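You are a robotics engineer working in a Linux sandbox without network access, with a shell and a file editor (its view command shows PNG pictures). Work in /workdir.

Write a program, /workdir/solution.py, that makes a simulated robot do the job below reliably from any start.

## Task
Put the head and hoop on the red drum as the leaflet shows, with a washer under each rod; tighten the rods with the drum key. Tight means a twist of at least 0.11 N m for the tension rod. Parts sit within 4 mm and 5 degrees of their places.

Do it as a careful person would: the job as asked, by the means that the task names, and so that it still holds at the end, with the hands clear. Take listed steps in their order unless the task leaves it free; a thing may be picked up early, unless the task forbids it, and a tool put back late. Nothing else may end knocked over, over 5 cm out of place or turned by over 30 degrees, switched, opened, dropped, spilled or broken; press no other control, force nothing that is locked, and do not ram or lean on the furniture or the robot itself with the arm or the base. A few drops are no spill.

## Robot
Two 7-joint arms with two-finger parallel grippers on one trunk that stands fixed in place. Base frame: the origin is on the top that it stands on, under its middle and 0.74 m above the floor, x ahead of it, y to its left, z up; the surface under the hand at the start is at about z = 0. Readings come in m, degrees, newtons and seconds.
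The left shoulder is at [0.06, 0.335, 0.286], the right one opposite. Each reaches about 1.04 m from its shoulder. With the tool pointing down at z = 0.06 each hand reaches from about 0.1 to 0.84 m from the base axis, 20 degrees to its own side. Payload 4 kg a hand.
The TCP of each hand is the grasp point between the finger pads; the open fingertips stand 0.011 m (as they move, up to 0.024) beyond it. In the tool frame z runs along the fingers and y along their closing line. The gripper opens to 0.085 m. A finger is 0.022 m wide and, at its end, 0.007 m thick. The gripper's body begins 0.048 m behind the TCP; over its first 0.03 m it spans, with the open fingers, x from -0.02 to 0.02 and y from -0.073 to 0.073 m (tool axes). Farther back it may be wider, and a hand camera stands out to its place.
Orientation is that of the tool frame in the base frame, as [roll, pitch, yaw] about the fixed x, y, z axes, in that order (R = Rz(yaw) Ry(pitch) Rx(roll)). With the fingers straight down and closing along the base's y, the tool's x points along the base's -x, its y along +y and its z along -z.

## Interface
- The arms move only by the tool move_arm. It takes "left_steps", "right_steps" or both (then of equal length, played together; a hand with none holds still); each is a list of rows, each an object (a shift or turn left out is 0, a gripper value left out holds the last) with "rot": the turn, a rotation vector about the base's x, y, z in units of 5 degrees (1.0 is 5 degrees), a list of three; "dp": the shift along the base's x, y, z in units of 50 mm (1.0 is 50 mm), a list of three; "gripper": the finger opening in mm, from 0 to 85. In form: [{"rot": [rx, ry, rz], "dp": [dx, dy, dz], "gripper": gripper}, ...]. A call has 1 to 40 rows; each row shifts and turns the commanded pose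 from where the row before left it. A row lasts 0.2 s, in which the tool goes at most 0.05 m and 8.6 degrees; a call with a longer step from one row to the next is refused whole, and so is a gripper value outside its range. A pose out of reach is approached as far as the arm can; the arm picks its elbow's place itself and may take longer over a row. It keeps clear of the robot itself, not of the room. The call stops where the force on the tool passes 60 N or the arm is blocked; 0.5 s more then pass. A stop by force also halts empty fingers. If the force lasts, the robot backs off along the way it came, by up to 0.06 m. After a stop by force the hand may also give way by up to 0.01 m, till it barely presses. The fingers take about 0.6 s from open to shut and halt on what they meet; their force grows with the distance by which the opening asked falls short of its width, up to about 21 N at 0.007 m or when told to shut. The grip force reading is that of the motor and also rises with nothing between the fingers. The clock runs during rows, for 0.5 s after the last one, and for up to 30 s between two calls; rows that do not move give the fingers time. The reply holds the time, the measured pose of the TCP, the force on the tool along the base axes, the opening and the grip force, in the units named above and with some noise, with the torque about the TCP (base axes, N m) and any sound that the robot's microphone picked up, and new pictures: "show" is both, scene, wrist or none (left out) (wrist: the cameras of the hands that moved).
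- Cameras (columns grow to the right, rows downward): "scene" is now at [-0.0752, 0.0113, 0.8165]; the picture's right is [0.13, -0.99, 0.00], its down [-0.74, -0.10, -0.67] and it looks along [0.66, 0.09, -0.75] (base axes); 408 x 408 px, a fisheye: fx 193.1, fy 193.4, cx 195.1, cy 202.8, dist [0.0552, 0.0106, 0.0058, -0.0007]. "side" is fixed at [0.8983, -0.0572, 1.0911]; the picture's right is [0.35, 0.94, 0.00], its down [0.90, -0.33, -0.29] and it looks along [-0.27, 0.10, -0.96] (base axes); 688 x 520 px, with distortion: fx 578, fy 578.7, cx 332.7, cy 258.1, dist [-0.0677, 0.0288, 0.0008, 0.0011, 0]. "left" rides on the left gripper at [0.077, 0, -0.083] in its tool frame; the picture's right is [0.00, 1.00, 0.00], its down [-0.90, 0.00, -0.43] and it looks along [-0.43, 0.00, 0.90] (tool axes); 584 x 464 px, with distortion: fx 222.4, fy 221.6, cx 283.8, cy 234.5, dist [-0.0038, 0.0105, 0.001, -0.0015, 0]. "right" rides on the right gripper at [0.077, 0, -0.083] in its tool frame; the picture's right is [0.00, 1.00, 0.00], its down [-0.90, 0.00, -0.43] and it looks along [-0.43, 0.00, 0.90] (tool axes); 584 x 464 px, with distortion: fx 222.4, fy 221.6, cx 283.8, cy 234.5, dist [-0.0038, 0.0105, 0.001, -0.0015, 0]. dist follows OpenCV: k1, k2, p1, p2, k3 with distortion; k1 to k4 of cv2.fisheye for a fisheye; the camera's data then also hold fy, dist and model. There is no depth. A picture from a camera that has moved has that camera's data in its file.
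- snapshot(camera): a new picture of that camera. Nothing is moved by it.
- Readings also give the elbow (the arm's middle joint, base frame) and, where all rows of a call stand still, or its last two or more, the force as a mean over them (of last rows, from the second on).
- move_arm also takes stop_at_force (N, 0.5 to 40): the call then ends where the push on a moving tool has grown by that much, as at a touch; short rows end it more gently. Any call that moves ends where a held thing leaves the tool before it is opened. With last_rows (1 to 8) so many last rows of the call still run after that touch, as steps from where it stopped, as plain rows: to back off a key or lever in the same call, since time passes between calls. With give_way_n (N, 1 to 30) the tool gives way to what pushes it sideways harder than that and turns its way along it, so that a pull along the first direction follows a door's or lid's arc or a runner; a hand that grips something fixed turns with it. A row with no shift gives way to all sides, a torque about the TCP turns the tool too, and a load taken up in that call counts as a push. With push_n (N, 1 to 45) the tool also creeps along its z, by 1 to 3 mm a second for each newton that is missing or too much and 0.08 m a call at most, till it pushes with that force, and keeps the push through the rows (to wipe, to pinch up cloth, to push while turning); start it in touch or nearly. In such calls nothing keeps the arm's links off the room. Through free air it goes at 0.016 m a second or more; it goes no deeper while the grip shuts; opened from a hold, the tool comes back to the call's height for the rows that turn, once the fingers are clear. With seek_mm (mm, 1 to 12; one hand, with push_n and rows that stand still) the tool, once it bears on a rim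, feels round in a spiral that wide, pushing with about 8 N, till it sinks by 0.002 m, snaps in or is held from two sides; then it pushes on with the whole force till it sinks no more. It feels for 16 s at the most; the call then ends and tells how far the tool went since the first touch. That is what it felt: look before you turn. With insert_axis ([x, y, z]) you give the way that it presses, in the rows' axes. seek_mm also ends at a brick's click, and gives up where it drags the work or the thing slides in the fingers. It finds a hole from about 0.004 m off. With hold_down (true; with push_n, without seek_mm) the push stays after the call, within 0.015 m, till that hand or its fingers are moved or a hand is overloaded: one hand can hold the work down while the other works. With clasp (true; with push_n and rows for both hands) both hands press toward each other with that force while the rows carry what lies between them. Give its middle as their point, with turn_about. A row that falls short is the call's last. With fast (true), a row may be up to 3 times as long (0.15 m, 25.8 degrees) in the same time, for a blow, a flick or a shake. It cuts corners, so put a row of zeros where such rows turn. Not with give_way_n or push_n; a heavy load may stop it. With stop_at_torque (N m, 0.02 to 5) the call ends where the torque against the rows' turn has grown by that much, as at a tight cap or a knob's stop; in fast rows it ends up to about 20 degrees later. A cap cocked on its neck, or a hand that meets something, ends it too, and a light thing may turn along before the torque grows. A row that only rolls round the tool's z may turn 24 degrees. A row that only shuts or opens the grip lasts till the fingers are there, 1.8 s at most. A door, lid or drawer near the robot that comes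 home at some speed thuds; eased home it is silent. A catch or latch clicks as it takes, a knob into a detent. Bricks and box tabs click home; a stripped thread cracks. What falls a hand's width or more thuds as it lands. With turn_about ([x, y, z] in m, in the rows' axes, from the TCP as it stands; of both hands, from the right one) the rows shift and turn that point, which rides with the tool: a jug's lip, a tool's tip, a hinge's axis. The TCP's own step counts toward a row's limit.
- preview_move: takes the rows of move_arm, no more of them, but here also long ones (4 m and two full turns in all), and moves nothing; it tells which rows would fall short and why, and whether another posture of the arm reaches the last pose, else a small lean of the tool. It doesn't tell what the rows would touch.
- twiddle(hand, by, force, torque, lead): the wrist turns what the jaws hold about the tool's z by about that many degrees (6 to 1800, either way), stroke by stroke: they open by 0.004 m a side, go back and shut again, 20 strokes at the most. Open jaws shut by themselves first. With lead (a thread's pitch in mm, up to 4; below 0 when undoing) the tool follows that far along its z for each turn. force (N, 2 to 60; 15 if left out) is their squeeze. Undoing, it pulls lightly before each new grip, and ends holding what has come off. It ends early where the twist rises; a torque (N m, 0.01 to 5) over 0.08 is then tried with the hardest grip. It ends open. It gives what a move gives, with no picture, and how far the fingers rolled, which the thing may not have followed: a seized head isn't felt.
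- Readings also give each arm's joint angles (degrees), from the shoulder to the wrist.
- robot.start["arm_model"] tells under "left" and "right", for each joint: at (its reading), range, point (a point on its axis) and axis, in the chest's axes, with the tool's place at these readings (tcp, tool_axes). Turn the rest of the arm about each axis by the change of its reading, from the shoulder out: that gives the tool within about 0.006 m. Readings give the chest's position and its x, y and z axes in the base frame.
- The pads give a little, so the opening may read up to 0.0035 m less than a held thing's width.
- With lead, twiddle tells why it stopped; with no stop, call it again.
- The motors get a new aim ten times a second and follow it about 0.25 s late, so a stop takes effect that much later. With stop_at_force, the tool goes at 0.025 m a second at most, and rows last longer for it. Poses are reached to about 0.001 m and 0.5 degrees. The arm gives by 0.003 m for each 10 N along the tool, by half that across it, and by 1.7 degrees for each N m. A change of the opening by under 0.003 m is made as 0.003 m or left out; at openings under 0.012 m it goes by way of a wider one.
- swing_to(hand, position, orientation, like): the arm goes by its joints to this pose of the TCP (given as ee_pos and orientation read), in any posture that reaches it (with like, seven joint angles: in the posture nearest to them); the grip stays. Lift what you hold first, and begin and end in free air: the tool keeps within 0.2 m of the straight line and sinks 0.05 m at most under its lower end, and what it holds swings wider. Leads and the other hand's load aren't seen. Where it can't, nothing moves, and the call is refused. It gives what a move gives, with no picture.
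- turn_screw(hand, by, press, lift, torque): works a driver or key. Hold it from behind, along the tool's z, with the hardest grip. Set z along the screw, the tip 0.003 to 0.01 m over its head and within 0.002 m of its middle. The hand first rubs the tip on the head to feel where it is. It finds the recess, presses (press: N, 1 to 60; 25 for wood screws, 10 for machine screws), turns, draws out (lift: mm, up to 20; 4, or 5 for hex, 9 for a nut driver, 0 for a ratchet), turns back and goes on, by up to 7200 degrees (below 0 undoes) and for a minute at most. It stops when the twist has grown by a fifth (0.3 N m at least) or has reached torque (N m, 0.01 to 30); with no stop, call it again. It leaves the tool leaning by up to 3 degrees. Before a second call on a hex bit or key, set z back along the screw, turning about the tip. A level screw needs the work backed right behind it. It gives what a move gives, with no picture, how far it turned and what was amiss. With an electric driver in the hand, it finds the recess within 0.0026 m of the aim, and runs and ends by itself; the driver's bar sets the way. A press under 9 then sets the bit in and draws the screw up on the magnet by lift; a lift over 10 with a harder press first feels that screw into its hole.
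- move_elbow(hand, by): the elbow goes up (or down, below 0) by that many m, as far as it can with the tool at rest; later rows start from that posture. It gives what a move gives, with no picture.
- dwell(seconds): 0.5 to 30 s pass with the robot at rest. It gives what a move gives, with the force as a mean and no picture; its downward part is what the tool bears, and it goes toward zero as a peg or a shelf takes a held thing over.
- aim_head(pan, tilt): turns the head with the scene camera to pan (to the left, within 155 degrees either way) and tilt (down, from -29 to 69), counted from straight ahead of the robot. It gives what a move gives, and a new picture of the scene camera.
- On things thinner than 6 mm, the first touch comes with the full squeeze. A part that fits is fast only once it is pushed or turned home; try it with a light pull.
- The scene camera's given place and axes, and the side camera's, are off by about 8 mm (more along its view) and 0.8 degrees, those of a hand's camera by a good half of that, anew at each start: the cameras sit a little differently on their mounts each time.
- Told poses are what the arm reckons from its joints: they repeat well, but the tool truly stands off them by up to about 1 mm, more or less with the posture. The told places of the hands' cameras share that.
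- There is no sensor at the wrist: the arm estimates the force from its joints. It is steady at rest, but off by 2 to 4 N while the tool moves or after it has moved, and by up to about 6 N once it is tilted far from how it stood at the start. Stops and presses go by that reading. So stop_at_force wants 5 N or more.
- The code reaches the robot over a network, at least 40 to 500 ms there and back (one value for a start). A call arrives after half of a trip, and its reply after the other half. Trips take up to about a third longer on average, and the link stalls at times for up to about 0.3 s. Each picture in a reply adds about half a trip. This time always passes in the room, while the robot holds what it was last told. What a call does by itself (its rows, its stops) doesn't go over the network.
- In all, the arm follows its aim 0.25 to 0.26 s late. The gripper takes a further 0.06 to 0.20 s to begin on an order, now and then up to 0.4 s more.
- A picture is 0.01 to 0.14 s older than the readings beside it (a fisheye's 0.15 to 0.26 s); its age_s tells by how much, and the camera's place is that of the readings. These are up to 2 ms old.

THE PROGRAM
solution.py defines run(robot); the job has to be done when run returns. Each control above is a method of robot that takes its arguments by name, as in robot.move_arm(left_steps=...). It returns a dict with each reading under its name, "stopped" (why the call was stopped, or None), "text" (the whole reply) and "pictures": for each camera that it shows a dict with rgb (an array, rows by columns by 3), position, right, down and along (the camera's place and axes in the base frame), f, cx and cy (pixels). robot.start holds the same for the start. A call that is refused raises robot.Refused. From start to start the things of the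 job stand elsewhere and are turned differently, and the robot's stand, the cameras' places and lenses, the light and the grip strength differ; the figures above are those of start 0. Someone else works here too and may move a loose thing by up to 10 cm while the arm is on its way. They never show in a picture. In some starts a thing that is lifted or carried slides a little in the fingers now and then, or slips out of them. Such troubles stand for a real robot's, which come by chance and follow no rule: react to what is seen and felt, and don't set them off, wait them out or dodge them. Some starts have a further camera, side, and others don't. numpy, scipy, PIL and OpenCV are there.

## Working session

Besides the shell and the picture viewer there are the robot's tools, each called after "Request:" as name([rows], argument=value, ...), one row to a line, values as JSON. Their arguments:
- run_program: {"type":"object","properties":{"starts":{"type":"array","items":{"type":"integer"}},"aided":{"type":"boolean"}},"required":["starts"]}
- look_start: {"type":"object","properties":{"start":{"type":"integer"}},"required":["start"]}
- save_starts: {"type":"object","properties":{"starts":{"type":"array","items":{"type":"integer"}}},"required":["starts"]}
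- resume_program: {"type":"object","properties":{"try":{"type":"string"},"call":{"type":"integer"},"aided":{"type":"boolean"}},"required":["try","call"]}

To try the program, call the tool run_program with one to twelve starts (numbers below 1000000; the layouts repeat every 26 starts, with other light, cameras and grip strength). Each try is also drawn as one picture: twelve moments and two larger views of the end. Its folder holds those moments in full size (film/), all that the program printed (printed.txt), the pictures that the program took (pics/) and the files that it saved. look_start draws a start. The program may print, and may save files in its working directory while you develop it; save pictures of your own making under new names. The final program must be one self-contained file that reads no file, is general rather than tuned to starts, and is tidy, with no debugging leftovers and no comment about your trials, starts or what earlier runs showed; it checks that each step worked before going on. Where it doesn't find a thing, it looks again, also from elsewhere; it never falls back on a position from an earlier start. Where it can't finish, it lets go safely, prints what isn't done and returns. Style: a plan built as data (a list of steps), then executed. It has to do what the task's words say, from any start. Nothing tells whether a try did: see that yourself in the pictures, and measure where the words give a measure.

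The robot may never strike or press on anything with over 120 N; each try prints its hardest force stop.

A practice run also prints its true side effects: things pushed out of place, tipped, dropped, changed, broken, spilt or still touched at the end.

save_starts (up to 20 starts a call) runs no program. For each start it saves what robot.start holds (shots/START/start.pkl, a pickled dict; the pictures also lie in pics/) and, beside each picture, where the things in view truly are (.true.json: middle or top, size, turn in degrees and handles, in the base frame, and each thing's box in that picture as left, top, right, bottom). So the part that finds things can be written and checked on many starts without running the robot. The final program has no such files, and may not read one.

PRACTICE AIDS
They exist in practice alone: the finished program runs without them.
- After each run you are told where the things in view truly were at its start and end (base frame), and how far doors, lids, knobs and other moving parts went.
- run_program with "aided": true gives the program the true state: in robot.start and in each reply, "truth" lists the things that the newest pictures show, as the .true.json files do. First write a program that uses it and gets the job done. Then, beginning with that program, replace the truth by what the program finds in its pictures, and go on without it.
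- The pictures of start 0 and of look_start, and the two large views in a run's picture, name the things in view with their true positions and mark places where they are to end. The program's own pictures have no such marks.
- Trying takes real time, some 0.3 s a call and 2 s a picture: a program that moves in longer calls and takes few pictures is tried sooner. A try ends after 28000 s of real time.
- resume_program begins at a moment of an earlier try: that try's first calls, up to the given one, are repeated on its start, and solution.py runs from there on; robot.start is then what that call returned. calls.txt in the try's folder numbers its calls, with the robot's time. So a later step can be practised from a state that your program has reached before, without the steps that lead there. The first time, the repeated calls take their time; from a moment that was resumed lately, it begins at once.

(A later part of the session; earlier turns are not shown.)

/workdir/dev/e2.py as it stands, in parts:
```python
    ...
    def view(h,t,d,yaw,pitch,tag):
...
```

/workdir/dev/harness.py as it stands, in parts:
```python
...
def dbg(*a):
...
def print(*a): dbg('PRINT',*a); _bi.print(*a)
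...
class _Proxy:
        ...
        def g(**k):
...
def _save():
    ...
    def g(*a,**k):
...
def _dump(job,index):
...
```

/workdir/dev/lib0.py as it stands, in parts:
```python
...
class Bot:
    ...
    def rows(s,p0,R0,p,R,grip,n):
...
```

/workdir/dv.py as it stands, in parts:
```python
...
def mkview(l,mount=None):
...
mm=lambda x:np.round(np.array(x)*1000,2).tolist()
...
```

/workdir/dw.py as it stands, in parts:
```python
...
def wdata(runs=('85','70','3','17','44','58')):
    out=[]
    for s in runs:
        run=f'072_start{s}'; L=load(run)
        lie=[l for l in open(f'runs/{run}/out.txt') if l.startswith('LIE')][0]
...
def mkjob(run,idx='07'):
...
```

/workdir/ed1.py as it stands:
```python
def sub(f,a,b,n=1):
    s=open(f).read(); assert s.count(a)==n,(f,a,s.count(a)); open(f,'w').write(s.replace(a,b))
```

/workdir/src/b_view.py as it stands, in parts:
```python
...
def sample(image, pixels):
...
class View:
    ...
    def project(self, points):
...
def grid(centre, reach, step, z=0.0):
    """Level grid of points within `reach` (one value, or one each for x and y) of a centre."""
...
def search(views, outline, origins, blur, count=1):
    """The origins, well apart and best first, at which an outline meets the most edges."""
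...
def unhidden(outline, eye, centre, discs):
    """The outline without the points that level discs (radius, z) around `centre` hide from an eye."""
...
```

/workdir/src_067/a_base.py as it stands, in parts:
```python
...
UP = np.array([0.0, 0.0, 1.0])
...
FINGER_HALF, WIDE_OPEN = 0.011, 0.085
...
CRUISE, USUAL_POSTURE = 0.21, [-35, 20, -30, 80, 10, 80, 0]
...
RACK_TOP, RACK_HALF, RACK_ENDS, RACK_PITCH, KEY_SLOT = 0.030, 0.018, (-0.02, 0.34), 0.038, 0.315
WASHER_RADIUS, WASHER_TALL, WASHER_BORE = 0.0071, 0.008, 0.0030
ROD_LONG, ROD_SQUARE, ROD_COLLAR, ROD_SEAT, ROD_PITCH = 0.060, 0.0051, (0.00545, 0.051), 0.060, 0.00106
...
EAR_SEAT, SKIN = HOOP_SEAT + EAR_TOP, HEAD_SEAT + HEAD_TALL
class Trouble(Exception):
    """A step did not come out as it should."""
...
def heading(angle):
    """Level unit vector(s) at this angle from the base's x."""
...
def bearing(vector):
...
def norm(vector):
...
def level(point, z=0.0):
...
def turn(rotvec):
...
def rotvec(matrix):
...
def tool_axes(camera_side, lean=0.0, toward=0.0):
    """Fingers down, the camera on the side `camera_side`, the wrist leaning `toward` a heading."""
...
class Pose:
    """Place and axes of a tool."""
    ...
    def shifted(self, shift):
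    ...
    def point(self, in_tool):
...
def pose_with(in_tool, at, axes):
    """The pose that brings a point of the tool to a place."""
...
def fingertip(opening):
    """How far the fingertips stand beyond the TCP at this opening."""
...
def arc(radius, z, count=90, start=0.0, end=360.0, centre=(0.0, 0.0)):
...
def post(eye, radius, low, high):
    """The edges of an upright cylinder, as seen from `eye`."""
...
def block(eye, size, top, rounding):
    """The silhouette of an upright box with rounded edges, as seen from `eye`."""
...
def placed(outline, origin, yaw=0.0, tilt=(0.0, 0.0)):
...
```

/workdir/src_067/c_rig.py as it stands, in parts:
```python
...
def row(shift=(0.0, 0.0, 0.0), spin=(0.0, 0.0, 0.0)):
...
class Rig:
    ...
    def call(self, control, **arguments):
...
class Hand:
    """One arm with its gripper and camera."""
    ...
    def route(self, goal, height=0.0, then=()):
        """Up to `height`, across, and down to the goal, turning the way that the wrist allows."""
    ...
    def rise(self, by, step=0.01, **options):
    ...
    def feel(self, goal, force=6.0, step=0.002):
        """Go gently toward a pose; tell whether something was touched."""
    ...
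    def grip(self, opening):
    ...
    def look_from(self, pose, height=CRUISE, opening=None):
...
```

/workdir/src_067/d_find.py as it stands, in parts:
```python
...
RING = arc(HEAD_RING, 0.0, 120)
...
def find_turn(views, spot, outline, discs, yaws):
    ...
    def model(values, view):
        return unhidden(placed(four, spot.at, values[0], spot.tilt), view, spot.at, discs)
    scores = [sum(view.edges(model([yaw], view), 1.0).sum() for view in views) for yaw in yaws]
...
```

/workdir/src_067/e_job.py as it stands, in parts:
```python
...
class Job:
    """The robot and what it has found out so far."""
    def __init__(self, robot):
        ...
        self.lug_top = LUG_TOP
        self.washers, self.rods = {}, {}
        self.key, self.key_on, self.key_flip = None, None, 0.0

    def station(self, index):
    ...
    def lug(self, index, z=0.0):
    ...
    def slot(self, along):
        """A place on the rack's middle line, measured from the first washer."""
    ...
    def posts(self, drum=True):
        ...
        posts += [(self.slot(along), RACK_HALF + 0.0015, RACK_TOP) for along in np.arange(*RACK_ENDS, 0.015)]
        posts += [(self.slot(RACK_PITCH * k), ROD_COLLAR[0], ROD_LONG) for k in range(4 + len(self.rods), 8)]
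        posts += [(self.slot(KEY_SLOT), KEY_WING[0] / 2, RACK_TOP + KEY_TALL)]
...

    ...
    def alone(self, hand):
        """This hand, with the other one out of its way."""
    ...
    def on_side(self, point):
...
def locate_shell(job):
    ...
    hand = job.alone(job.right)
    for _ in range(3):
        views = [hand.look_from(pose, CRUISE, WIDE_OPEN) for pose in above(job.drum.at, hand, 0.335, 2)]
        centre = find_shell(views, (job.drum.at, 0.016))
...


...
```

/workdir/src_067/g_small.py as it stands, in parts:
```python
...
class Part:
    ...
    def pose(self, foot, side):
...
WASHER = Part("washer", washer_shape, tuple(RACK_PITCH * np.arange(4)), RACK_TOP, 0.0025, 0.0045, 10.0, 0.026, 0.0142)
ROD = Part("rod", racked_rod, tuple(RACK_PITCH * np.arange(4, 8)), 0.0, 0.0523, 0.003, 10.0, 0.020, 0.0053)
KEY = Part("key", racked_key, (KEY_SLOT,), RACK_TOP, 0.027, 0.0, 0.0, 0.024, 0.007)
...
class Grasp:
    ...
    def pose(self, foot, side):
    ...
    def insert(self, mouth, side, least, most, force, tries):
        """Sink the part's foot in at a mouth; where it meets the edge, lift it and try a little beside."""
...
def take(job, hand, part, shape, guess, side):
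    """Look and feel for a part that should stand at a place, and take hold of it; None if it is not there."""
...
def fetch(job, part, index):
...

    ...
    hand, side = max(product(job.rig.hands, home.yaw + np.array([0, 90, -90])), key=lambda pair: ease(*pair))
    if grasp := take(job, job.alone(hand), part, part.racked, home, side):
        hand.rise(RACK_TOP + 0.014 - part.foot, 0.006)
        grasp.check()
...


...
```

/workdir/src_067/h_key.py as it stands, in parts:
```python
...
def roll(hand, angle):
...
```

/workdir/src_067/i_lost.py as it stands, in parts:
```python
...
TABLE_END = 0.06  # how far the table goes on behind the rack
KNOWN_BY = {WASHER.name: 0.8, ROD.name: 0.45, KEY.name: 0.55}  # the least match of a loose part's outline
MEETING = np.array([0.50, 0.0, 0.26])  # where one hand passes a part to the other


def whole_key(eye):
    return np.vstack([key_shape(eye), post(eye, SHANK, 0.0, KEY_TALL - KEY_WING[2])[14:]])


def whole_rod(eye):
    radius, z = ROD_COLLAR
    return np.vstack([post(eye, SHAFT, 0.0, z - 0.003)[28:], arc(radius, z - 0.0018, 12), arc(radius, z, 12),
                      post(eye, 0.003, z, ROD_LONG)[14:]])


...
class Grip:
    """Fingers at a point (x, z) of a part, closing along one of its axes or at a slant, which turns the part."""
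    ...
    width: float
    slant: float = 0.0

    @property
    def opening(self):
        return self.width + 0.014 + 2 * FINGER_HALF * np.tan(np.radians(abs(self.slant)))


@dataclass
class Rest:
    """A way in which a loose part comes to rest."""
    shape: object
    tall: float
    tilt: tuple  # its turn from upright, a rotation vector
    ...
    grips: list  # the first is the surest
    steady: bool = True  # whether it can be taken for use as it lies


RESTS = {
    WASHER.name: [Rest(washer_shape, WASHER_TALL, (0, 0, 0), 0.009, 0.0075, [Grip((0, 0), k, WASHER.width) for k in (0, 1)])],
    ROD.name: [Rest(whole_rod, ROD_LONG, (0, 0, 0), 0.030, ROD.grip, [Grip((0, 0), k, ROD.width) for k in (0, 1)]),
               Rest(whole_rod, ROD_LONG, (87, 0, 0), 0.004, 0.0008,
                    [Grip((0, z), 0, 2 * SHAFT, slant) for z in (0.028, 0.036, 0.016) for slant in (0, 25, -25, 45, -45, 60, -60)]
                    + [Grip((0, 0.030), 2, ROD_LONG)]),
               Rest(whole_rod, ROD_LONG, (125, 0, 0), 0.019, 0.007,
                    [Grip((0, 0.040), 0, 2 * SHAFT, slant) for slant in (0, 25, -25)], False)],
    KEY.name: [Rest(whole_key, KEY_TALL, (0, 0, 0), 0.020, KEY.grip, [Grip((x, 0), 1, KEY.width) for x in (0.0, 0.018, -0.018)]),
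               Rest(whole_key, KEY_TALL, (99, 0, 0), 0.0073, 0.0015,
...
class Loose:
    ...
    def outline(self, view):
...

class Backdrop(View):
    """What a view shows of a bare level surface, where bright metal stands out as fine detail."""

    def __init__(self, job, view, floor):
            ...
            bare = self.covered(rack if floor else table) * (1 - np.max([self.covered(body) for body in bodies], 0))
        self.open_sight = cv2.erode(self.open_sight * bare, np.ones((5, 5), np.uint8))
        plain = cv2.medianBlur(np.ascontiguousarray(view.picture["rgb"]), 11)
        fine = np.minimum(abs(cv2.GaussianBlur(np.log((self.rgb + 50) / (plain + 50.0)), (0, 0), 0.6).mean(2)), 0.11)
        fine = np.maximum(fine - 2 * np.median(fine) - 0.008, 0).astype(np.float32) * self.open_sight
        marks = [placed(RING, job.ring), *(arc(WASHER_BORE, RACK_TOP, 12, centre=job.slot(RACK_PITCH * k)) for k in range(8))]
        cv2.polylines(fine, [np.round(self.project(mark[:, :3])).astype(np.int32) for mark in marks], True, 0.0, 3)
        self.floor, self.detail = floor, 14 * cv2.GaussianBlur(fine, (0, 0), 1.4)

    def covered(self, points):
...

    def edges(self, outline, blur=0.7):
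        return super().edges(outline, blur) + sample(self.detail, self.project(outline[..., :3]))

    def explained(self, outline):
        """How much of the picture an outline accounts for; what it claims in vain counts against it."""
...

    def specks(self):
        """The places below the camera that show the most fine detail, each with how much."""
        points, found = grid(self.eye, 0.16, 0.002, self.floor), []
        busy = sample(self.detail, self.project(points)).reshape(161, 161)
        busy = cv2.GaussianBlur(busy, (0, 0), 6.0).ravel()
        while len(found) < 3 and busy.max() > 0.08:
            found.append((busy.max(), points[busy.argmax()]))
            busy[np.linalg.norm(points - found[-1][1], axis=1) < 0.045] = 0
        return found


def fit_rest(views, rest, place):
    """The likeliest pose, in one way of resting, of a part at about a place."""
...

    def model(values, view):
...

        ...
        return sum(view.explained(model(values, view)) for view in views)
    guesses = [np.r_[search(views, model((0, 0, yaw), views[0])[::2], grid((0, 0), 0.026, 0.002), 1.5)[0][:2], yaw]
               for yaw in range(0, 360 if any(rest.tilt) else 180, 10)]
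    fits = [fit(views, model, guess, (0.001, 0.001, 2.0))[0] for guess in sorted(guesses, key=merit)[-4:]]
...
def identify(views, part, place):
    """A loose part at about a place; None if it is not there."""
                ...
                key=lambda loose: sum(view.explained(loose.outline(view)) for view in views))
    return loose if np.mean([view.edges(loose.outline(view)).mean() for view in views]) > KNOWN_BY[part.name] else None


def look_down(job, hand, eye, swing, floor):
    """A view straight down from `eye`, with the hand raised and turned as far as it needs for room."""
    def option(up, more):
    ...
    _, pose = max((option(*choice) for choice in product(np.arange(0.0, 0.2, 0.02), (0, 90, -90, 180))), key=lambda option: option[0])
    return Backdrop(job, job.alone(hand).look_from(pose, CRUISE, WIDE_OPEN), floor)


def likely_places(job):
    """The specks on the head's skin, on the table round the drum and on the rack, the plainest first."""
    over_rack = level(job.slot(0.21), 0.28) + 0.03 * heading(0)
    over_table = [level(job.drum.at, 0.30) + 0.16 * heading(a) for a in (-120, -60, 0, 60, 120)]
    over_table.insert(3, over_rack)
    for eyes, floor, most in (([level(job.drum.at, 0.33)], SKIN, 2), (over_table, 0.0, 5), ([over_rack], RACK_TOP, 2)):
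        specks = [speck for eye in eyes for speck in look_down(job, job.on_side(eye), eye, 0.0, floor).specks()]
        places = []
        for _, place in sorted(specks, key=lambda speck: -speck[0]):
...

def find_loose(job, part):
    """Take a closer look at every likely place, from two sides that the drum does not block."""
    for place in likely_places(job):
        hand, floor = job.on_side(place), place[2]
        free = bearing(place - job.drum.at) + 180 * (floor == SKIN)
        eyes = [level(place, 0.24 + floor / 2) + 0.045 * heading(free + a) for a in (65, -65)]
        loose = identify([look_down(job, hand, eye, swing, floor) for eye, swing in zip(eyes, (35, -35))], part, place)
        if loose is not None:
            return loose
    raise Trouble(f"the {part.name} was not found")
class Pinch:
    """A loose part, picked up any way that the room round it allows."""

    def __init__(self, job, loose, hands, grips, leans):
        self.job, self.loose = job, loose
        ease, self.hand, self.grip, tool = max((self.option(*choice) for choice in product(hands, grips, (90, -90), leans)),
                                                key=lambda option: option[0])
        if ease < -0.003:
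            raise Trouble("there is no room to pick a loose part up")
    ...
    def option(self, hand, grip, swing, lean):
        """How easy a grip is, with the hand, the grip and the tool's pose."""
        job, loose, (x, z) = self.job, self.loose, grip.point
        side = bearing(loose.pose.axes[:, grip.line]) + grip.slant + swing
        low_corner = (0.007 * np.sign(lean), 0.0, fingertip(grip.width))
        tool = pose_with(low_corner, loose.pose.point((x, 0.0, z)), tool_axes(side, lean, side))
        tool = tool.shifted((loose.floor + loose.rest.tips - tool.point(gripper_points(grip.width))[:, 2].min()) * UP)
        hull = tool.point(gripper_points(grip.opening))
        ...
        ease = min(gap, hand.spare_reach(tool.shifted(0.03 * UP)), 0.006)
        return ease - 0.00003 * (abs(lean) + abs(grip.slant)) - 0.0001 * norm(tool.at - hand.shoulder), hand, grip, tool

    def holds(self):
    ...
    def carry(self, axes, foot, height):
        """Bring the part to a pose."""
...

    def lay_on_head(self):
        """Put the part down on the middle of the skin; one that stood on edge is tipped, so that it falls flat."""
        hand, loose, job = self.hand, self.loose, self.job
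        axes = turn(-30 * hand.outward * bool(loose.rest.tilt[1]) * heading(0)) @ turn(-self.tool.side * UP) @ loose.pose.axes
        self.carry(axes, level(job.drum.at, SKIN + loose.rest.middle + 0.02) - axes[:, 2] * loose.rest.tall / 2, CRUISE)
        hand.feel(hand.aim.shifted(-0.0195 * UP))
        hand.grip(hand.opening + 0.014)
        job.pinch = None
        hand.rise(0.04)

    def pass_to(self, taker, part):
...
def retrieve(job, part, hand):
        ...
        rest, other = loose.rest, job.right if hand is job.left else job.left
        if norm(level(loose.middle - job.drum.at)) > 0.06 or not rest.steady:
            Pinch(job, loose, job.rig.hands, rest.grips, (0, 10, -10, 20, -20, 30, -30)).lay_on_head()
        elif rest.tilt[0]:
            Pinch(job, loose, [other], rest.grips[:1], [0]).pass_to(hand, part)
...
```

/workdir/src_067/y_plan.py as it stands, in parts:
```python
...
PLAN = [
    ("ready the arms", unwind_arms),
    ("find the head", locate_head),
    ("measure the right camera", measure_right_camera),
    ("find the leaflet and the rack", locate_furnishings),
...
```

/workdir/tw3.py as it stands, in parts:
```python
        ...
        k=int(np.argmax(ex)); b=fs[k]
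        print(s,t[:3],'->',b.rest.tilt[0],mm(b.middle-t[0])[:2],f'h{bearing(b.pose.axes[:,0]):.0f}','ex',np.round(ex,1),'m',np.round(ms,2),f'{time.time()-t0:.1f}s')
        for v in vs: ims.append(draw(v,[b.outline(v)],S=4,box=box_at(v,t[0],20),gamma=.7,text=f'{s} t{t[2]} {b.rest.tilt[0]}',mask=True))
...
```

```bash
cd /workdir && python3 - <<'E'
from ed1 import sub
sub('src/d_find.py',"spot.tilt), view, spot.at, discs)","spot.tilt), view.eye, spot.at, discs)")
sub('src/a_base.py',"WASHER_RADIUS, WASHER_TALL, WASHER_BORE = 0.0071, 0.008, 0.0030","WASHER_RADIUS, WASHER_TALL, WASHER_BORE, WASHER_SLEEVE = 0.0071, 0.008, 0.0030, (0.0037, -0.003)")
f='src/e_job.py'
sub(f,'''        posts += [(self.slot(RACK_PITCH * k), ROD_COLLAR[0], ROD_LONG)''','''        posts += [(self.slot(RACK_PITCH * k), WASHER_RADIUS, RACK_TOP + WASHER_TALL) for k in range(len(self.washers) + 1, 4)]
        posts += [(self.slot(RACK_PITCH * k), ROD_COLLAR[0], ROD_LONG)''')
sub(f,'''        self.washers, self.rods = {}, {}
''','''        self.washers, self.rods = {}, {}
        self.lifted = set()  # the washers that have been out of the rack
''')
f='src/g_small.py'
sub(f,'''    if grasp := take(job, job.alone(hand), part, part.racked, home, side):
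        hand.rise(''','''    maybe_upturned = part is WASHER and index in job.lifted
    if not maybe_upturned and (grasp := take(job, job.alone(hand), part, part.racked, home, side)):
        job.lifted.add(index)
        hand.rise(''')
f='src/i_lost.py'
sub(f,'''KNOWN_BY = {WASHER.name: 0.8, ROD.name''','''KNOWN_BY = {WASHER.name: 0.25, ROD.name''')
sub(f,'''MEETING = np.array([0.50, 0.0, 0.26])  # where one hand passes a part to the other
''','''MEETING = np.array([0.50, 0.0, 0.26])  # where one hand passes a part to the other
ROOMY = 0.06  # how far from the skin's middle a part has room all round it
LEANS, MOST_LEAN = (0, 2, -2, 10, -10, 20, -20, 30, -30), 37


def whole_washer(eye):
    (radius, end), flip = WASHER_SLEEVE, np.array([1, -1, -1])
    if eye[2] > 0:
        sleeve = unhidden(post(eye, radius, end, 0.0)[28:], eye, (0, 0), [(WASHER_RADIUS, 0.0)])
        return np.vstack([post(eye, WASHER_RADIUS, 0.0, WASHER_TALL), arc(WASHER_BORE, WASHER_TALL, 14), sleeve])
    return np.vstack([post(eye * flip, WASHER_RADIUS, -WASHER_TALL, 0.0), post(eye * flip, radius, 0.0, -end)]) * np.tile(flip, 2)
''')
sub(f,'''    slant: float = 0.0

    @property
    def opening(self):
        return self.width + 0.014 + 2 * FINGER_HALF * np.tan(np.radians(abs(self.slant)))
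''','''    slant: float = 0.0
    inset: float = 0.007  # how far toward their lower corner the pads take it when the tool leans

    @property
    def opening(self):
        return self.width + 0.014 + 2 * FINGER_HALF * np.tan(np.radians(abs(self.slant)))


class RoundGrip(Grip):
    """A grip on a part that is about as wide at every slant."""
    opening = 0.028
''')
sub(f,'''    steady: bool = True  # whether it can be taken for use as it lies


RESTS = {
    WASHER.name: [Rest(washer_shape, WASHER_TALL, (0, 0, 0), 0.009, 0.0075, [Grip((0, 0), k, WASHER.width) for k in (0, 1)])],
''','''    steady: bool = True  # whether it can be taken for use as it lies
    yaws: range = range(0, 360, 10)  # the headings in which it looks different


TURNING_GRIP = RoundGrip((0, WASHER_TALL / 2), 0, WASHER.width, inset=0.003)
WASHER_GRIPS = [RoundGrip(TURNING_GRIP.point, line, WASHER.width, slant) for line in range(3) for slant in range(-30, 60, 15)]
RESTS = {
    WASHER.name: [Rest(whole_washer, WASHER_TALL, (tilt, 0, 0), middle, 0.0008, WASHER_GRIPS, yaws=range(0, 360, step))
                  for tilt, middle, step in ((0, 0.007, 360), (41, 0.0077, 10), (90, 0.0071, 10), (180, 0.004, 360))],
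''')
sub(f,'''class Backdrop(View):
    """What a view shows of a bare level surface, where bright metal stands out as fine detail."""
''','''class Backdrop(View):
    """What a view shows of a bare level surface."""
''')
sub(f,'''        self.open_sight = cv2.erode(self.open_sight * bare, np.ones((5, 5), np.uint8))
        plain = cv2.medianBlur(np.ascontiguousarray(view.picture["rgb"]), 11)
        fine = np.minimum(abs(cv2.GaussianBlur(np.log((self.rgb + 50) / (plain + 50.0)), (0, 0), 0.6).mean(2)), 0.11)
        fine = np.maximum(fine - 2 * np.median(fine) - 0.008, 0).astype(np.float32) * self.open_sight
        marks = [placed(RING, job.ring), *(arc(WASHER_BORE, RACK_TOP, 12, centre=job.slot(RACK_PITCH * k)) for k in range(8))]
        cv2.polylines(fine, [np.round(self.project(mark[:, :3])).astype(np.int32) for mark in marks], True, 0.0, 3)
        self.floor, self.detail = floor, 14 * cv2.GaussianBlur(fine, (0, 0), 1.4)
''','''        self.floor, self.open_sight = floor, cv2.erode(self.open_sight * bare, np.ones((5, 5), np.uint8))
''')
sub(f,'''    def edges(self, outline, blur=0.7):
        return super().edges(outline, blur) + sample(self.detail, self.project(outline[..., :3]))

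    def explained(''','''    def explained(''')
sub(f,'''        """The places below the camera that show the most fine detail, each with how much."""
        points, found = grid(self.eye, 0.16, 0.002, self.floor), []
        busy = sample(self.detail, self.project(points)).reshape(161, 161)
        busy = cv2.GaussianBlur(busy, (0, 0), 6.0).ravel()
        while len(found) < 3 and busy.max() > 0.08:
            found.append((busy.max(), points[busy.argmax()]))
            busy[np.linalg.norm(points - found[-1][1], axis=1) < 0.045] = 0
        return found
''','''        """The places below the camera that stand out the most, each with how much."""
        points, found = grid(self.eye, 0.16, 0.002, self.floor), []
        busy = self.standing_out(self.project(points).reshape(161, 161, 2)).ravel()
        while len(found) < 3 and busy.max() > self.faintest:
            found.append((busy.max(), points[busy.argmax()]))
            busy[np.linalg.norm(points - found[-1][1], axis=1) < self.spacing] = 0
        return found


class Glints(Backdrop):
    """A surface on which bright metal stands out as fine detail."""
    faintest, spacing = 0.08, 0.045

    def __init__(self, job, view, floor):
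        super().__init__(job, view, floor)
        plain = cv2.medianBlur(np.ascontiguousarray(view.picture["rgb"]), 11)
        fine = np.minimum(abs(cv2.GaussianBlur(np.log((self.rgb + 50) / (plain + 50.0)), (0, 0), 0.6).mean(2)), 0.11)
        fine = np.maximum(fine - 2 * np.median(fine) - 0.008, 0).astype(np.float32) * self.open_sight
        marks = [placed(RING, job.ring), *(arc(WASHER_BORE, RACK_TOP, 12, centre=job.slot(RACK_PITCH * k)) for k in range(8))]
        cv2.polylines(fine, [np.round(self.project(mark[:, :3])).astype(np.int32) for mark in marks], True, 0.0, 3)
        self.detail = 14 * cv2.GaussianBlur(fine, (0, 0), 1.4)

    def edges(self, outline, blur=0.7):
        return super().edges(outline, blur) + sample(self.detail, self.project(outline[..., :3]))

    def standing_out(self, pixels):
        return cv2.GaussianBlur(sample(self.detail, pixels), (0, 0), 6.0)


class Blots(Backdrop):
    """A surface on which a dull grey washer stands out by differing in colour from all that is round it."""
    faintest, spacing = 0.25, 0.02

    def standing_out(self, pixels):
        tone = cv2.GaussianBlur(np.log(cv2.medianBlur(sample(self.picture["rgb"], pixels), 7) + 20.0), (0, 0), 0.8)
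        tone = 3 * tone - 2 * tone.mean(2, keepdims=True)
        steps = np.round(6.5 * heading(np.arange(0, 360, 30))[:, :2]).astype(int)
        contrast = np.min([np.linalg.norm(tone - np.roll(tone, step, (0, 1)), axis=2) for step in steps], 0)
        return contrast * sample(self.open_sight, pixels)
''')
sub(f,'''               for yaw in range(0, 360 if any(rest.tilt) else 180, 10)]''','''               for yaw in rest.yaws]''')
sub(f,'''def look_down(job, hand, eye, swing, floor):''','''def look_down(job, part, hand, eye, swing, floor):''')
sub(f,'''    return Backdrop(job, job.alone(hand).look_from(pose, CRUISE, WIDE_OPEN), floor)


def likely_places(job):
    """The specks on the head's skin, on the table round the drum and on the rack, the plainest first."""
    over_rack = level(job.slot(0.21), 0.28) + 0.03 * heading(0)
    over_table = [level(job.drum.at, 0.30) + 0.16 * heading(a) for a in (-120, -60, 0, 60, 120)]
    over_table.insert(3, over_rack)
    for eyes, floor, most in (([level(job.drum.at, 0.33)], SKIN, 2), (over_table, 0.0, 5), ([over_rack], RACK_TOP, 2)):
        specks = [speck for eye in eyes for speck in look_down(job, job.on_side(eye), eye, 0.0, floor).specks()]
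''','''    return (Blots if part is WASHER else Glints)(job, job.alone(hand).look_from(pose, CRUISE, WIDE_OPEN), floor)


def likely_places(job, part):
    """The specks on the head's skin, on the table round the drum, on the rack and farther off, the plainest first."""
    over_rack = level(job.slot(min(np.mean(part.slots), 0.21)), 0.28) + 0.03 * heading(0)
    over_table = [level(job.drum.at, 0.30) + 0.16 * heading(a) for a in (-120, -60, 0, 60, 120)]
    over_table.insert(3, over_rack)
    farther = [level(job.slot(along), 0.30) - 0.04 * heading(0) for along in (-0.14, 0.45)]
    for eyes, floor, most in (([level(job.drum.at, 0.33)], SKIN, 2), (over_table, 0.0, 5), ([over_rack], RACK_TOP, 2), (farther, 0.0, 2)):
        specks = [speck for eye in eyes for speck in look_down(job, part, job.on_side(eye), eye, 0.0, floor).specks()]
''')
sub(f,'''def find_loose(job, part):
    """Take a closer look at every likely place, from two sides that the drum does not block."""
    for place in likely_places(job):
        hand, floor = job.on_side(place), place[2]
        free = bearing(place - job.drum.at) + 180 * (floor == SKIN)
        eyes = [level(place, 0.24 + floor / 2) + 0.045 * heading(free + a) for a in (65, -65)]
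        loose = identify([look_down(job, hand, eye, swing, floor) for eye, swing in zip(eyes, (35, -35))], part, place)
        if loose is not None:
''','''def closer_looks(job, part, place):
    """Two views from sides that the drum does not block; which way up a washer is shows only slantwise, on the skin."""
    hand, floor = job.alone(job.on_side(place)), place[2]
    if part is WASHER and norm(level(place - job.drum.at)) < ROOMY + 0.01:
        sides = bearing(place - hand.shoulder) + np.array([60, -60])
        poses = [Pose(place + 0.04 * UP + 0.02 * heading(side), tool_axes(side)) for side in sides]
        return [Blots(job, hand.look_from(pose, 0.0 if k else CRUISE, WIDE_OPEN), floor) for k, pose in enumerate(poses)]
    free = bearing(place - job.drum.at) + 180 * (floor == SKIN)
    eyes = [level(place, 0.24 + floor / 2) + 0.045 * heading(free + a) for a in (65, -65)]
    return [look_down(job, part, hand, eye, swing, floor) for eye, swing in zip(eyes, (35, -35))]


def find_loose(job, part):
    for place in likely_places(job, part):
        loose = identify(closer_looks(job, part, place), part, place)
        if loose is not None:
''')
sub(f,'''    """A loose part, picked up any way that the room round it allows."""

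    def __init__(self, job, loose, hands, grips, leans):
        self.job, self.loose = job, loose
        ease, self.hand, self.grip, tool = max((self.option(*choice) for choice in product(hands, grips, (90, -90), leans)),
                                                key=lambda option: option[0])
''','''    """A loose part, picked up any way that the room round it allows; the first of the leans is the wanted one."""

    def __init__(self, job, loose, hands, grips, leans):
        self.job, self.loose, self.lean = job, loose, leans[0]
        options = [self.option(*choice) for choice in product(hands, grips, (90, -90), leans)]
        ease, self.hand, self.grip, self.lean, tool = max(options, key=lambda option: option[0])
''')
sub(f,'''        """How easy a grip is, with the hand, the grip and the tool's pose."""''','''        """How easy a grip is, with the hand, the grip, the lean and the tool's pose."""''')
sub(f,'''        low_corner = (0.007 * np.sign(lean), 0.0, fingertip(grip.width))
        tool = pose_with(low_corner, loose.pose.point((x, 0.0, z)), tool_axes(side, lean, side))
''','''        low_corner = (-grip.inset * np.sign(lean * swing), 0.0, fingertip(grip.width))
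        tool = pose_with(low_corner, loose.pose.point((x, 0.0, z)), tool_axes(side, lean, side - swing - 90))
''')
sub(f,'''        return ease - 0.00003 * (abs(lean) + abs(grip.slant)) - 0.0001 * norm(tool.at - hand.shoulder), hand, grip, tool
''','''        bother = 0.00003 * (abs(lean - self.lean) + abs(grip.slant)) + 0.0001 * norm(tool.at - hand.shoulder)
        return ease - bother, hand, grip, lean, tool
''')
sub(f,'''    def lay_on_head(self):
        """Put the part down on the middle of the skin; one that stood on edge is tipped, so that it falls flat."""
        hand, loose, job = self.hand, self.loose, self.job
        axes = turn(-30 * hand.outward * bool(loose.rest.tilt[1]) * heading(0)) @ turn(-self.tool.side * UP) @ loose.pose.axes
        self.carry(axes, level(job.drum.at, SKIN + loose.rest.middle + 0.02) - axes[:, 2] * loose.rest.tall / 2, CRUISE)
        hand.feel(hand.aim.shifted(-0.0195 * UP))
        hand.grip(hand.opening + 0.014)
        job.pinch = None
        hand.rise(0.04)
''','''    def set_down(self, axes, middle):
        """Put the part down in the middle of the skin, with its own middle that high."""
        hand, job = self.hand, self.job
        self.carry(axes, level(job.drum.at, SKIN + middle + 0.02) - axes[:, 2] * self.loose.rest.tall / 2, CRUISE)
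        hand.feel(hand.aim.shifted(-0.0195 * UP))
        hand.grip(hand.opening + 0.014)
        job.pinch = None
        hand.rise(0.04)

    def lay_on_head(self):
        """Put the part on the skin as it lay; one that stood on edge is tipped, so that it falls flat."""
        rest = self.loose.rest
        tip = turn(-30 * self.hand.outward * bool(rest.tilt[1]) * heading(0))
        self.set_down(tip @ turn(-self.tool.side * UP) @ self.loose.pose.axes, rest.middle)

    def turn_up(self):
        """Put a washer down with the tool leaning the other way, which turns it toward upright."""
        tilt = self.loose.rest.tilt[0] - 2 * self.lean
        self.set_down(turn((90 - 90 * self.hand.outward) * UP) @ turn((tilt, 0, 0)), WASHER_RADIUS)
''')
sub(f,'''    for _ in range(3):
        loose = find_loose(job, part)''','''    for _ in range(6):
        loose = find_loose(job, part)''')
sub(f,'''        if norm(level(loose.middle - job.drum.at)) > 0.06 or not rest.steady:
            Pinch(job, loose, job.rig.hands, rest.grips, (0, 10, -10, 20, -20, 30, -30)).lay_on_head()
''','''        if norm(level(loose.middle - job.drum.at)) > ROOMY or not rest.steady:
            Pinch(job, loose, job.rig.hands, rest.grips, LEANS).lay_on_head()
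        elif part is WASHER and rest.tilt[0]:
            Pinch(job, loose, job.rig.hands, [TURNING_GRIP], (min(rest.tilt[0] / 2, MOST_LEAN), 0)).turn_up()
''')
E
grep -n "job.lifted\|def fetch" -n src/*.py; grep -n "fetch(\|retrieve(" src/*.py
```

```text
src/g_small.py:219:def fetch(job, part, index):
src/g_small.py:227:    maybe_upturned = part is WASHER and index in job.lifted
src/g_small.py:229:        job.lifted.add(index)
src/g_small.py:219:def fetch(job, part, index):
src/g_small.py:235:    return take(job, job.alone(hand), part, shape, fallen, fallen.yaw) or retrieve(job, part, hand)
src/g_small.py:260:    side, seat, grasp = job.station(index), job.lug(index, EAR_SEAT), job.held or fetch(job, WASHER, index)
src/g_small.py:309:    grasp = job.held or fetch(job, ROD, index)
src/h_key.py:145:    grasp = take(job, job.alone(at_peg), KEY, KEY.racked, home, home.yaw) or retrieve(job, KEY, wanted)
src/i_lost.py:318:def retrieve(job, part, hand):
```

```bash
cd /workdir && python3 - <<'E'
from ed1 import sub
sub('src/e_job.py',"self.lifted = set()  # the washers that have been out of the rack","self.emptied = set()  # the places in the rack from which a part has been lifted")
f='src/g_small.py'
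sub(f,"maybe_upturned = part is WASHER and index in job.lifted","maybe_upturned = part is WASHER and part.slots[index] in job.emptied")
sub(f,"job.lifted.add(index)","job.emptied.add(part.slots[index])")
f='src/i_lost.py'
sub(f,"[Grip((0, 0), k, ROD.width) for k in (0, 1)]),","[Grip((0, 0), k, ROD.width) for k in (0, 1)],\n                    yaws=range(0, 180, 10)),")
sub(f,"[Grip((x, 0), 1, KEY.width) for x in (0.0, 0.018, -0.018)]),","[Grip((x, 0), 1, KEY.width) for x in (0.0, 0.018, -0.018)],\n                    yaws=range(0, 180, 10)),")
sub(f,'''    guesses = [np.r_[search(views, model((0, 0, yaw), views[0])[::2], grid((0, 0), 0.026, 0.002), 1.5)[0][:2], yaw]
               for yaw in rest.yaws]''','''    step = min(rest.tall / 8, 0.002)
    guesses = [np.r_[search(views, model((0, 0, yaw), views[0])[::2], grid((0, 0), 13 * step, step), 1.5)[0][:2], yaw]
               for yaw in rest.yaws]''')
E
cat > tw4.py <<'E'
from dw import *
rng=np.random.default_rng(0)
for s,ov,items in wdata():
    job=mkjob(f'072_start{s}'); job.washers={0:0,1:0,2:0}; T=[np.array(t[0][0]) for t in items]
    print('==',s)
    for i,l in list(enumerate(ov))+[(7,ov[3]),(8,ov[2])]:
        floor=SKIN if i==0 else RACK_TOP if i>=7 else 0.0
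        f=Blots(job,mkview(l),floor).specks()
        print('  ',i,' '.join(f'{v:.2f}'+(f'*{min(norm(level(t-p)) for t in T)*1e3:.0f}' if min(norm(t-p) for t in T)<0.012 else '') for v,p in f),end=' |')
    print()
    for t,place,ls in items:
        vs=[Blots(job,mkview(l),place[2]) for l in ls]
        def ev(place):
            fs=[fit_rest(vs,r,place) for r in RESTS['washer']]
            ex=[sum(v.explained(f.outline(v)) for v in vs) for f in fs]
            ms=[np.mean([v.edges(f.outline(v)).mean() for v in vs]) for f in fs]
            return fs,ex,ms,int(np.argmax(ex))
        t0=time.time(); fs,ex,ms,k=ev(place); b=fs[k]; dt=time.time()-t0
        false=[]
        for a in (0,90,180,270):
            p=place+0.035*heading(a+rng.uniform(0,90))
            if min(norm(level(x-p)) for x in T)>0.028: _,_,m2,k2=ev(p); false.append(m2[k2])
        print(s,t[:3],'->',b.rest.tilt[0],mm(b.middle-t[0])[:2],f'h{bearing(b.pose.axes[:,0]):.0f}','ex',np.round(ex,1),f'm {ms[k]:.2f} false',np.round(false,2),f'{dt:.1f}s')
E
python3 tw4.py
```

```text
== 85
   0 0.40 0.39 0.32 |   1 0.31 0.31 0.29 |   2 0.59*7 0.33*3 0.31*6 |   3 0.33 0.31 |   4 0.65*2 0.64*2 |   5 0.31*3 0.26 |   6 0.32 0.31 0.29 |   7 1.15*4 0.59 |   8 0.92*6 0.82 0.31 |
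85 ([0.624, -0.32, 0.006], 61.0, 180) -> 180 [0.26, -2.18] h2 ex [11.9  8.7 -0.7 13.1] m 0.58 false [0.06 0.05 0.22 0.19] 1.7s
85 ([0.659, -0.114, 0.006], 108.0, 0) -> 180 [1.54, -1.75] h0 ex [3.4 0.6 0.2 6.7] m 0.43 false [0.18 0.1  0.15] 1.5s
85 ([0.69, -0.174, 0.036], 137.0, 180) -> 180 [0.75, -2.92] h5 ex [10.1  8.  -1.3 14.1] m 0.52 false [0.2  0.29 0.18 0.18] 1.5s
85 ([0.659, -0.057, 0.006], 74.0, 180) -> 180 [0.9, -2.29] h2 ex [ 7.6  1.1 -2.8  8.8] m 0.49 false [0.18 0.18 0.11] 1.6s
== 70
   0 1.24*2 1.16*2 1.13*2 |   1 0.34 0.32 0.31 |   2 0.26*3 |   3 0.55*1 0.45 |   4  |   5  |   6 0.36 0.30 0.28 |   7 0.52 |   8 1.09 0.47 0.27 |
70 ([0.515, -0.045, 0.109], -34.0, 90) -> 90 [1.15, 1.76] h147 ex [ 8.5  3.5 12.6  4.8] m 0.41 false [0.24 0.25 0.25] 1.6s
70 ([0.559, -0.107, 0.108], 78.0, 180) -> 0 [0.67, 0.1] h1 ex [20.5 10.6  4.5 18.5] m 0.62 false [0.06 0.37 0.16 0.06] 1.7s
70 ([0.531, -0.097, 0.108], 1.0, 180) -> 0 [0.44, 0.39] h-1 ex [24.7 10.9 -0.6 20.5] m 0.61 false [0.26 0.14] 1.6s
70 ([0.655, -0.136, 0.006], 20.0, 0) -> 180 [0.03, 0.06] h-0 ex [6.3 4.6 1.5 8.3] m 0.49 false [0.2  0.25 0.1  0.17] 1.4s
== 3
   0 1.10*3 0.37 0.30 |   1 0.53 0.35 0.32 |   2 0.87*5 0.25 |   3  |   4  |   5  |   6 0.45 0.37 0.30 |   7  |   8 1.13*2 0.67 0.57 |
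3 ([0.694, -0.17, 0.033], 87.0, 0) -> 180 [-0.39, -0.3] h1 ex [21.9 13.8  2.  24.3] m 0.73 false [0.24 0.31 0.33 0.15] 1.4s
3 ([0.737, -0.222, 0.006], -141.0, 180) -> 180 [0.42, -1.08] h2 ex [ 9.9  8.5  0.1 13.5] m 0.53 false [0.12 0.15 0.22 0.22] 1.5s
3 ([0.522, -0.083, 0.108], -147.0, 180) -> 180 [-0.17, -0.16] h3 ex [24.2 17.9  6.2 29.7] m 0.66 false [0.18 0.22 0.14 0.05] 1.6s
3 ([0.596, -0.059, 0.006], 95.0, 41) -> 90 [14.68, -8.46] h51 ex [-9.  -7.5 -1.8 -9.1] m 0.19 false [0.16 0.   0.05 0.2 ] 1.3s
== 17
   0 0.38 0.37 |   1 1.17*2 0.50 0.28 |   2 0.72*2 |   3 0.99*4 0.73*2 |   4 0.58*2 0.26 |   5 0.98*2 |   6 0.39 0.36 0.31 |   7 1.13*0 0.58 0.37 |   8 0.86*5 0.78 0.40 |
17 ([0.702, -0.44, 0.007], 100.0, 90) -> 41 [0.68, -0.13] h91 ex [ 4.   6.8  5.7 -0.3] m 0.32 false [0.26 0.3  0.1  0.11] 1.5s
17 ([0.552, -0.191, 0.007], -89.0, 90) -> 180 [-0.93, 0.11] h3 ex [10.4  8.8  2.7 12. ] m 0.43 false [0.28 0.28 0.17 0.24] 1.5s
17 ([0.642, 0.012, 0.007], 42.0, 90) -> 0 [0.05, 0.11] h6 ex [8.2 6.4 1.7 7.9] m 0.43 false [0.26 0.22 0.22 0.11] 1.6s
17 ([0.686, -0.056, 0.036], 91.0, 41) -> 41 [0.65, 0.21] h127 ex [11.1 19.3  3.2  7.1] m 0.60 false [0.42 0.2  0.14 0.49] 1.4s
== 44
   0 1.53*5 0.39 0.27 |   1 0.36 0.36 0.35 |   2 0.74*3 |   3 0.48*1 0.37 |   4 0.51*2 |   5 0.71*2 |   6 0.79*1 0.38 0.34 |   7 0.54 |   8 0.87 0.43 0.26 |
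44 ([0.649, -0.121, 0.007], 92.0, 90) -> 0 [0.93, -0.07] h4 ex [ 6.4  4.   3.9 -5.3] m 0.39 false [0.17 0.14 0.16] 1.6s
44 ([0.513, -0.133, 0.108], -25.0, 41) -> 41 [0.09, -0.87] h10 ex [11.  28.4  4.8  6.7] m 0.68 false [0.21 0.35 0.12 0.12] 1.3s
44 ([0.502, 0.145, 0.006], -4.0, 180) -> 180 [0.09, 0.42] h2 ex [12.3 10.1  0.3 13.9] m 0.56 false [0.08 0.16 0.13 0.08] 1.5s
== 58
   0 0.37 0.32 |   1 0.52 0.36 0.35 |   2 0.58*3 0.44*2 |   3 0.68*1 |   4 0.83*2 |   5  |   6 0.41 0.27 |   7 0.25 |   8 1.03*3 0.65 0.52 |
58 ([0.696, -0.141, 0.036], 100.0, 0) -> 180 [-0.82, 0.01] h3 ex [11.9 11.5  5.  16.8] m 0.52 false [0.3  0.26 0.3 ] 1.5s
58 ([0.647, -0.163, 0.006], -161.0, 180) -> 180 [-0.15, 0.85] h-2 ex [ 9.3  3.6 -1.1  9.9] m 0.43 false [0.13 0.16 0.11 0.15] 1.5s
58 ([0.633, -0.077, 0.006], 26.0, 0) -> 180 [-0.52, 0.7] h3 ex [ 7.8  3.9  2.4 10.6] m 0.51 false [0.14 0.19 0.07 0.14] 1.5s
```

```bash
cd /workdir && python3 - <<'E'
from ed1 import sub
f='src/i_lost.py'
sub(f,'''        tone = cv2.GaussianBlur(np.log(cv2.medianBlur(sample(self.picture["rgb"], pixels), 7) + 20.0), (0, 0), 0.8)
''','''        without_holes = cv2.medianBlur(sample(self.picture["rgb"], pixels), 7 if self.floor == RACK_TOP else 5)
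        tone = cv2.GaussianBlur(np.log(without_holes + 20.0), (0, 0), 0.8)
''')
E
cat > tw5.py <<'E'
from dw import *
rng=np.random.default_rng(0)
def con(v,p):
    return v.standing_out(v.project(grid(p,0.02,0.002,p[2])).reshape(21,21,2))[9:12,9:12].max()
for s,ov,items in wdata():
    job=mkjob(f'072_start{s}'); job.washers={0:0,1:0,2:0}; T=[np.array(t[0][0]) for t in items]
    for t,place,ls in items:
        vs=[Blots(job,mkview(l),place[2]) for l in ls]
        def ev(place):
            b=max([fit_rest(vs,r,place) for r in RESTS['washer']],key=lambda f:sum(v.explained(f.outline(v)) for v in vs))
            return f'm{np.mean([v.edges(b.outline(v)).mean() for v in vs]):.2f} c'+'/'.join(f'{con(v,b.middle):.2f}' for v in vs)
        cand=[p for v in vs for _,p in v.specks() if min(norm(level(x-p)) for x in T)>0.02][:3]
        if place[2]==RACK_TOP: cand+=[level(job.slot(RACK_PITCH*k),RACK_TOP) for k in range(4) if min(norm(level(x-job.slot(RACK_PITCH*k))) for x in T)>0.02][:2]
        print(s,t[0][2],t[2],ev(place),' FALSE',' | '.join(ev(p) for p in cand))
E
python3 tw5.py
```

```text
85 0.006 180 m0.58 c0.61/0.72  FALSE m0.13 c0.00/0.00 | m0.22 c0.08/0.08
85 0.006 0 m0.43 c0.41/0.33  FALSE m0.18 c0.20/0.08
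85 0.036 180 m0.52 c0.58/0.36  FALSE m0.18 c0.79/0.49 | m0.18 c0.79/0.49 | m0.29 c0.04/0.03 | m0.20 c0.03/0.04 | m0.21 c0.04/0.02
85 0.006 180 m0.49 c0.29/0.35  FALSE m0.04 c0.17/0.00 | m0.15 c0.12/0.03 | m0.17 c0.07/0.10
70 0.109 90 m0.41 c0.76/1.78  FALSE 
70 0.108 180 m0.62 c1.07/1.34  FALSE 
70 0.108 180 m0.61 c1.10/1.12  FALSE 
70 0.006 0 m0.49 c0.41/0.39  FALSE 
3 0.033 0 m0.73 c0.68/0.84  FALSE m0.15 c0.69/0.50 | m0.51 c0.63/0.77 | m0.15 c0.69/0.49 | m0.22 c0.07/0.02 | m0.21 c0.04/0.02
3 0.006 180 m0.53 c0.71/0.62  FALSE m0.19 c0.07/0.06
3 0.108 180 m0.66 c1.11/0.89  FALSE m0.12 c0.49/0.00 | m0.18 c0.00/0.21 | m0.26 c0.01/0.42
3 0.006 41 m0.19 c0.09/0.05  FALSE 
17 0.007 90 m0.32 c0.68/0.67  FALSE m0.32 c0.67/0.69 | m0.29 c0.09/0.18
17 0.007 90 m0.43 c1.01/1.00  FALSE m0.15 c0.30/0.00
17 0.007 90 m0.43 c0.98/0.70  FALSE m0.22 c0.24/0.15 | m0.26 c0.00/0.00 | m0.19 c0.03/0.08
17 0.036 41 m0.60 c0.71/0.83  FALSE m0.49 c0.11/0.05 | m0.41 c0.07/0.06 | m0.20 c0.00/0.05 | m0.29 c0.02/0.02 | m0.44 c0.23/0.03
44 0.007 90 m0.39 c0.60/0.71  FALSE m0.08 c0.00/0.11
44 0.108 41 m0.68 c2.09/1.98  FALSE m0.15 c0.07/0.14 | m0.23 c0.01/0.09 | m0.17 c0.00/0.12
44 0.006 180 m0.56 c0.71/0.88  FALSE m0.19 c0.12/0.08 | m0.25 c0.02/0.55 | m0.16 c0.04/0.04
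58 0.036 0 m0.52 c0.81/0.89  FALSE m0.26 c0.99/0.59 | m0.23 c0.22/0.09 | m0.26 c0.99/0.59 | m0.30 c0.03/0.11 | m0.17 c0.02/0.03
58 0.006 180 m0.43 c0.47/0.63  FALSE m0.15 c0.47/0.05 | m0.15 c0.06/0.08
58 0.006 0 m0.51 c0.55/0.59  FALSE m0.09 c0.29/0.07
```

```bash
cd /workdir && python3 - <<'E'
from ed1 import sub
f='src/i_lost.py'
sub(f,"KNOWN_BY = {WASHER.name: 0.25,","KNOWN_BY = {WASHER.name: 0.27,")
sub(f,'''    def specks(self):''','''    def match(self, loose):
        return self.edges(loose.outline(self)).mean()

    def specks(self):''')
sub(f,'''        return contrast * sample(self.open_sight, pixels)
''','''        return contrast * sample(self.open_sight, pixels)

    def match(self, loose):
        patch = self.project(grid(loose.middle, 0.02, 0.002, loose.middle[2])).reshape(21, 21, 2)
        return min(super().match(loose), self.standing_out(patch)[9:12, 9:12].max())
''')
sub(f,"np.mean([view.edges(loose.outline(view)).mean() for view in views]) > KNOWN_BY","np.mean([view.match(loose) for view in views]) > KNOWN_BY")
E
cat > dev/s21.py <<'E'
_SLIP=[None]; _JOB=[None]
def _T(cam,names=('tension rod','drum key','sleeved washer')):
    return [t for t in (_ROBOT[0].snapshot(camera=cam).get('truth') or []) if t['name'] in names]
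def _s(T): return [(t['name'][-3:],t['centre'],t['yaw'],t['tilt']) for t in T]
_travel0=Hand.travel
def _travel(self,goal,height=0.0,opening=None,then=()):
    job=_JOB[0]
    if _SLIP[0] and job.held is not None and job.held.hand is self and job.pinch is None and norm(level(goal.at-self.aim.at))>0.03:
        u,h=_SLIP[0]; _SLIP[0]=None; g=job.held
        way=self.route(goal,height); n=int(u*(len(way)-1)); way=way[:n+4]+[way[:n+4][-1]]*3
        poses=[self.aim]+way; rows=[row(q.at-p.at,rotvec(q.axes@p.axes.T)) for p,q in zip(poses,poses[1:])]
        rows[max(n-1,0)]['gripper']=g.part.width*1000+7; self.aim=way[-1]; job.rig.call('move_arm',**{self.name+'_steps':rows[:40]})
        dbg('DROP',n,'near',mm(way[min(n,len(way)-1)].at))
        self.grip(0.0); raise Trouble('forced slip')
    return _travel0(self,goal,height,opening,then)
Hand.travel=_travel
def identify(views,part,place):
    fs=[fit_rest(views,rest,place) for rest in RESTS[part.name]]; ex=[sum(v.explained(l.outline(v)) for v in views) for l in fs]
    lo=fs[int(np.argmax(ex))]; m=np.mean([v.match(lo) for v in views])
    T=[t for t in (_TRUTH[0] or []) if t['name'].endswith(part.name) and norm(np.array(t['centre'])-place)<0.04]
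    dbg('IDENT',mm(place),f'{m:.2f}',lo.rest.tilt,mm(lo.middle),f'h{bearing(lo.pose.axes[:,0]):.0f}',np.round(ex,0).tolist(),'true',_s(T),f'view {len(_VIEWS)-1}')
    _VIEWS[-1]['ident']=(part.name,place,m,T)
    return lo if m>KNOWN_BY[part.name] else None
_pinch0=Pinch.__init__
def _pinch(self,job,loose,hands,grips,leans):
    try: _pinch0(self,job,loose,hands,grips,leans)
    finally: dbg('PINCH',self.hand.name,f'line {self.grip.line} slant {self.grip.slant} lean {self.lean} side {self.hand.pose.side:.0f} w{self.hand.opening*1e3:.1f}')
Pinch.__init__=_pinch
class _Gone(Exception): pass
_retr0=retrieve
def retrieve(job,part,hand):
    T={tuple(t['centre']):t for c in ('scene','left','right') for t in _T(c,('sleeved washer',))}
    dbg('RETRIEVE',part.name,hand.name,f'real {_time.time()-_T0:.0f}',_s([t for t in T.values() if abs(t['centre'][2]-0.097)>0.0015 and not (abs(t['centre'][2]-0.033)<0.0015 and t['yaw']==90)]))
    if any(t['centre'][2]<-0.1 for t in T.values()) or not T: raise _Gone()
    tag=_TAG[0]; _TAG[0]='retrieve'
    try: g=_retr0(job,part,hand)
    finally: _TAG[0]=tag
    dbg('GOT',part.name,'foot',mm(g.foot),f'w{g.hand.opening*1e3:.1f}',_s([t for t in _T(g.hand.name) if norm(np.array(t['centre'])-g.foot)<0.04]),f'real {_time.time()-_T0:.0f}'); return g
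TRIES=3
def _drops(job,first=0):
    rng=np.random.default_rng(int(job.drum.yaw*100)%1000+_SEED)
    us=rng.random(4)*np.array([0.9,0.5,0.9,0.7])
    for k in range(first,4):
        dbg('STEP',7+k,f'washer {k}',f'real {_time.time()-_T0:.0f} robot {job.rig.readings["time"]}'); _SLIP[0]=(us[k],0)
        try:
            if not attempt(job,f'washer {k}',put_washer,k): dbg('GAVEUP'); give_up(job,[]); return
        except _Gone: dbg('GONE'); return
        dbg('DONE',_s([t for t in _T('scene',('sleeved washer',)) if norm(np.array(t['centre'])-job.lug(k,0.097))<0.03])); _dump(job,7+k)
_SEED=1
def run(robot):
    _MOST[0]=900; _LONGEST[0]=1500
    robot=_ROBOT[0]=_Proxy(robot); job=_JOB[0]=Job(robot)
    try:
        for i,(name,f,*a) in enumerate(PLAN[:7]):
            _TAG[0]=f.__name__; dbg('STEP',i,name,f'real {_time.time()-_T0:.0f} robot {job.rig.readings["time"]}')
            if not attempt(job,name,f,*a): dbg('GAVEUP',name); _save(); return
        _dump(job,6); del _VIEWS[:]; _drops(job)
    except Exception: dbg('FAIL',_tb.format_exc())
    _save()
E
./mk.sh dev/harness.py dev/s21.py
```

```text
(no output)
```

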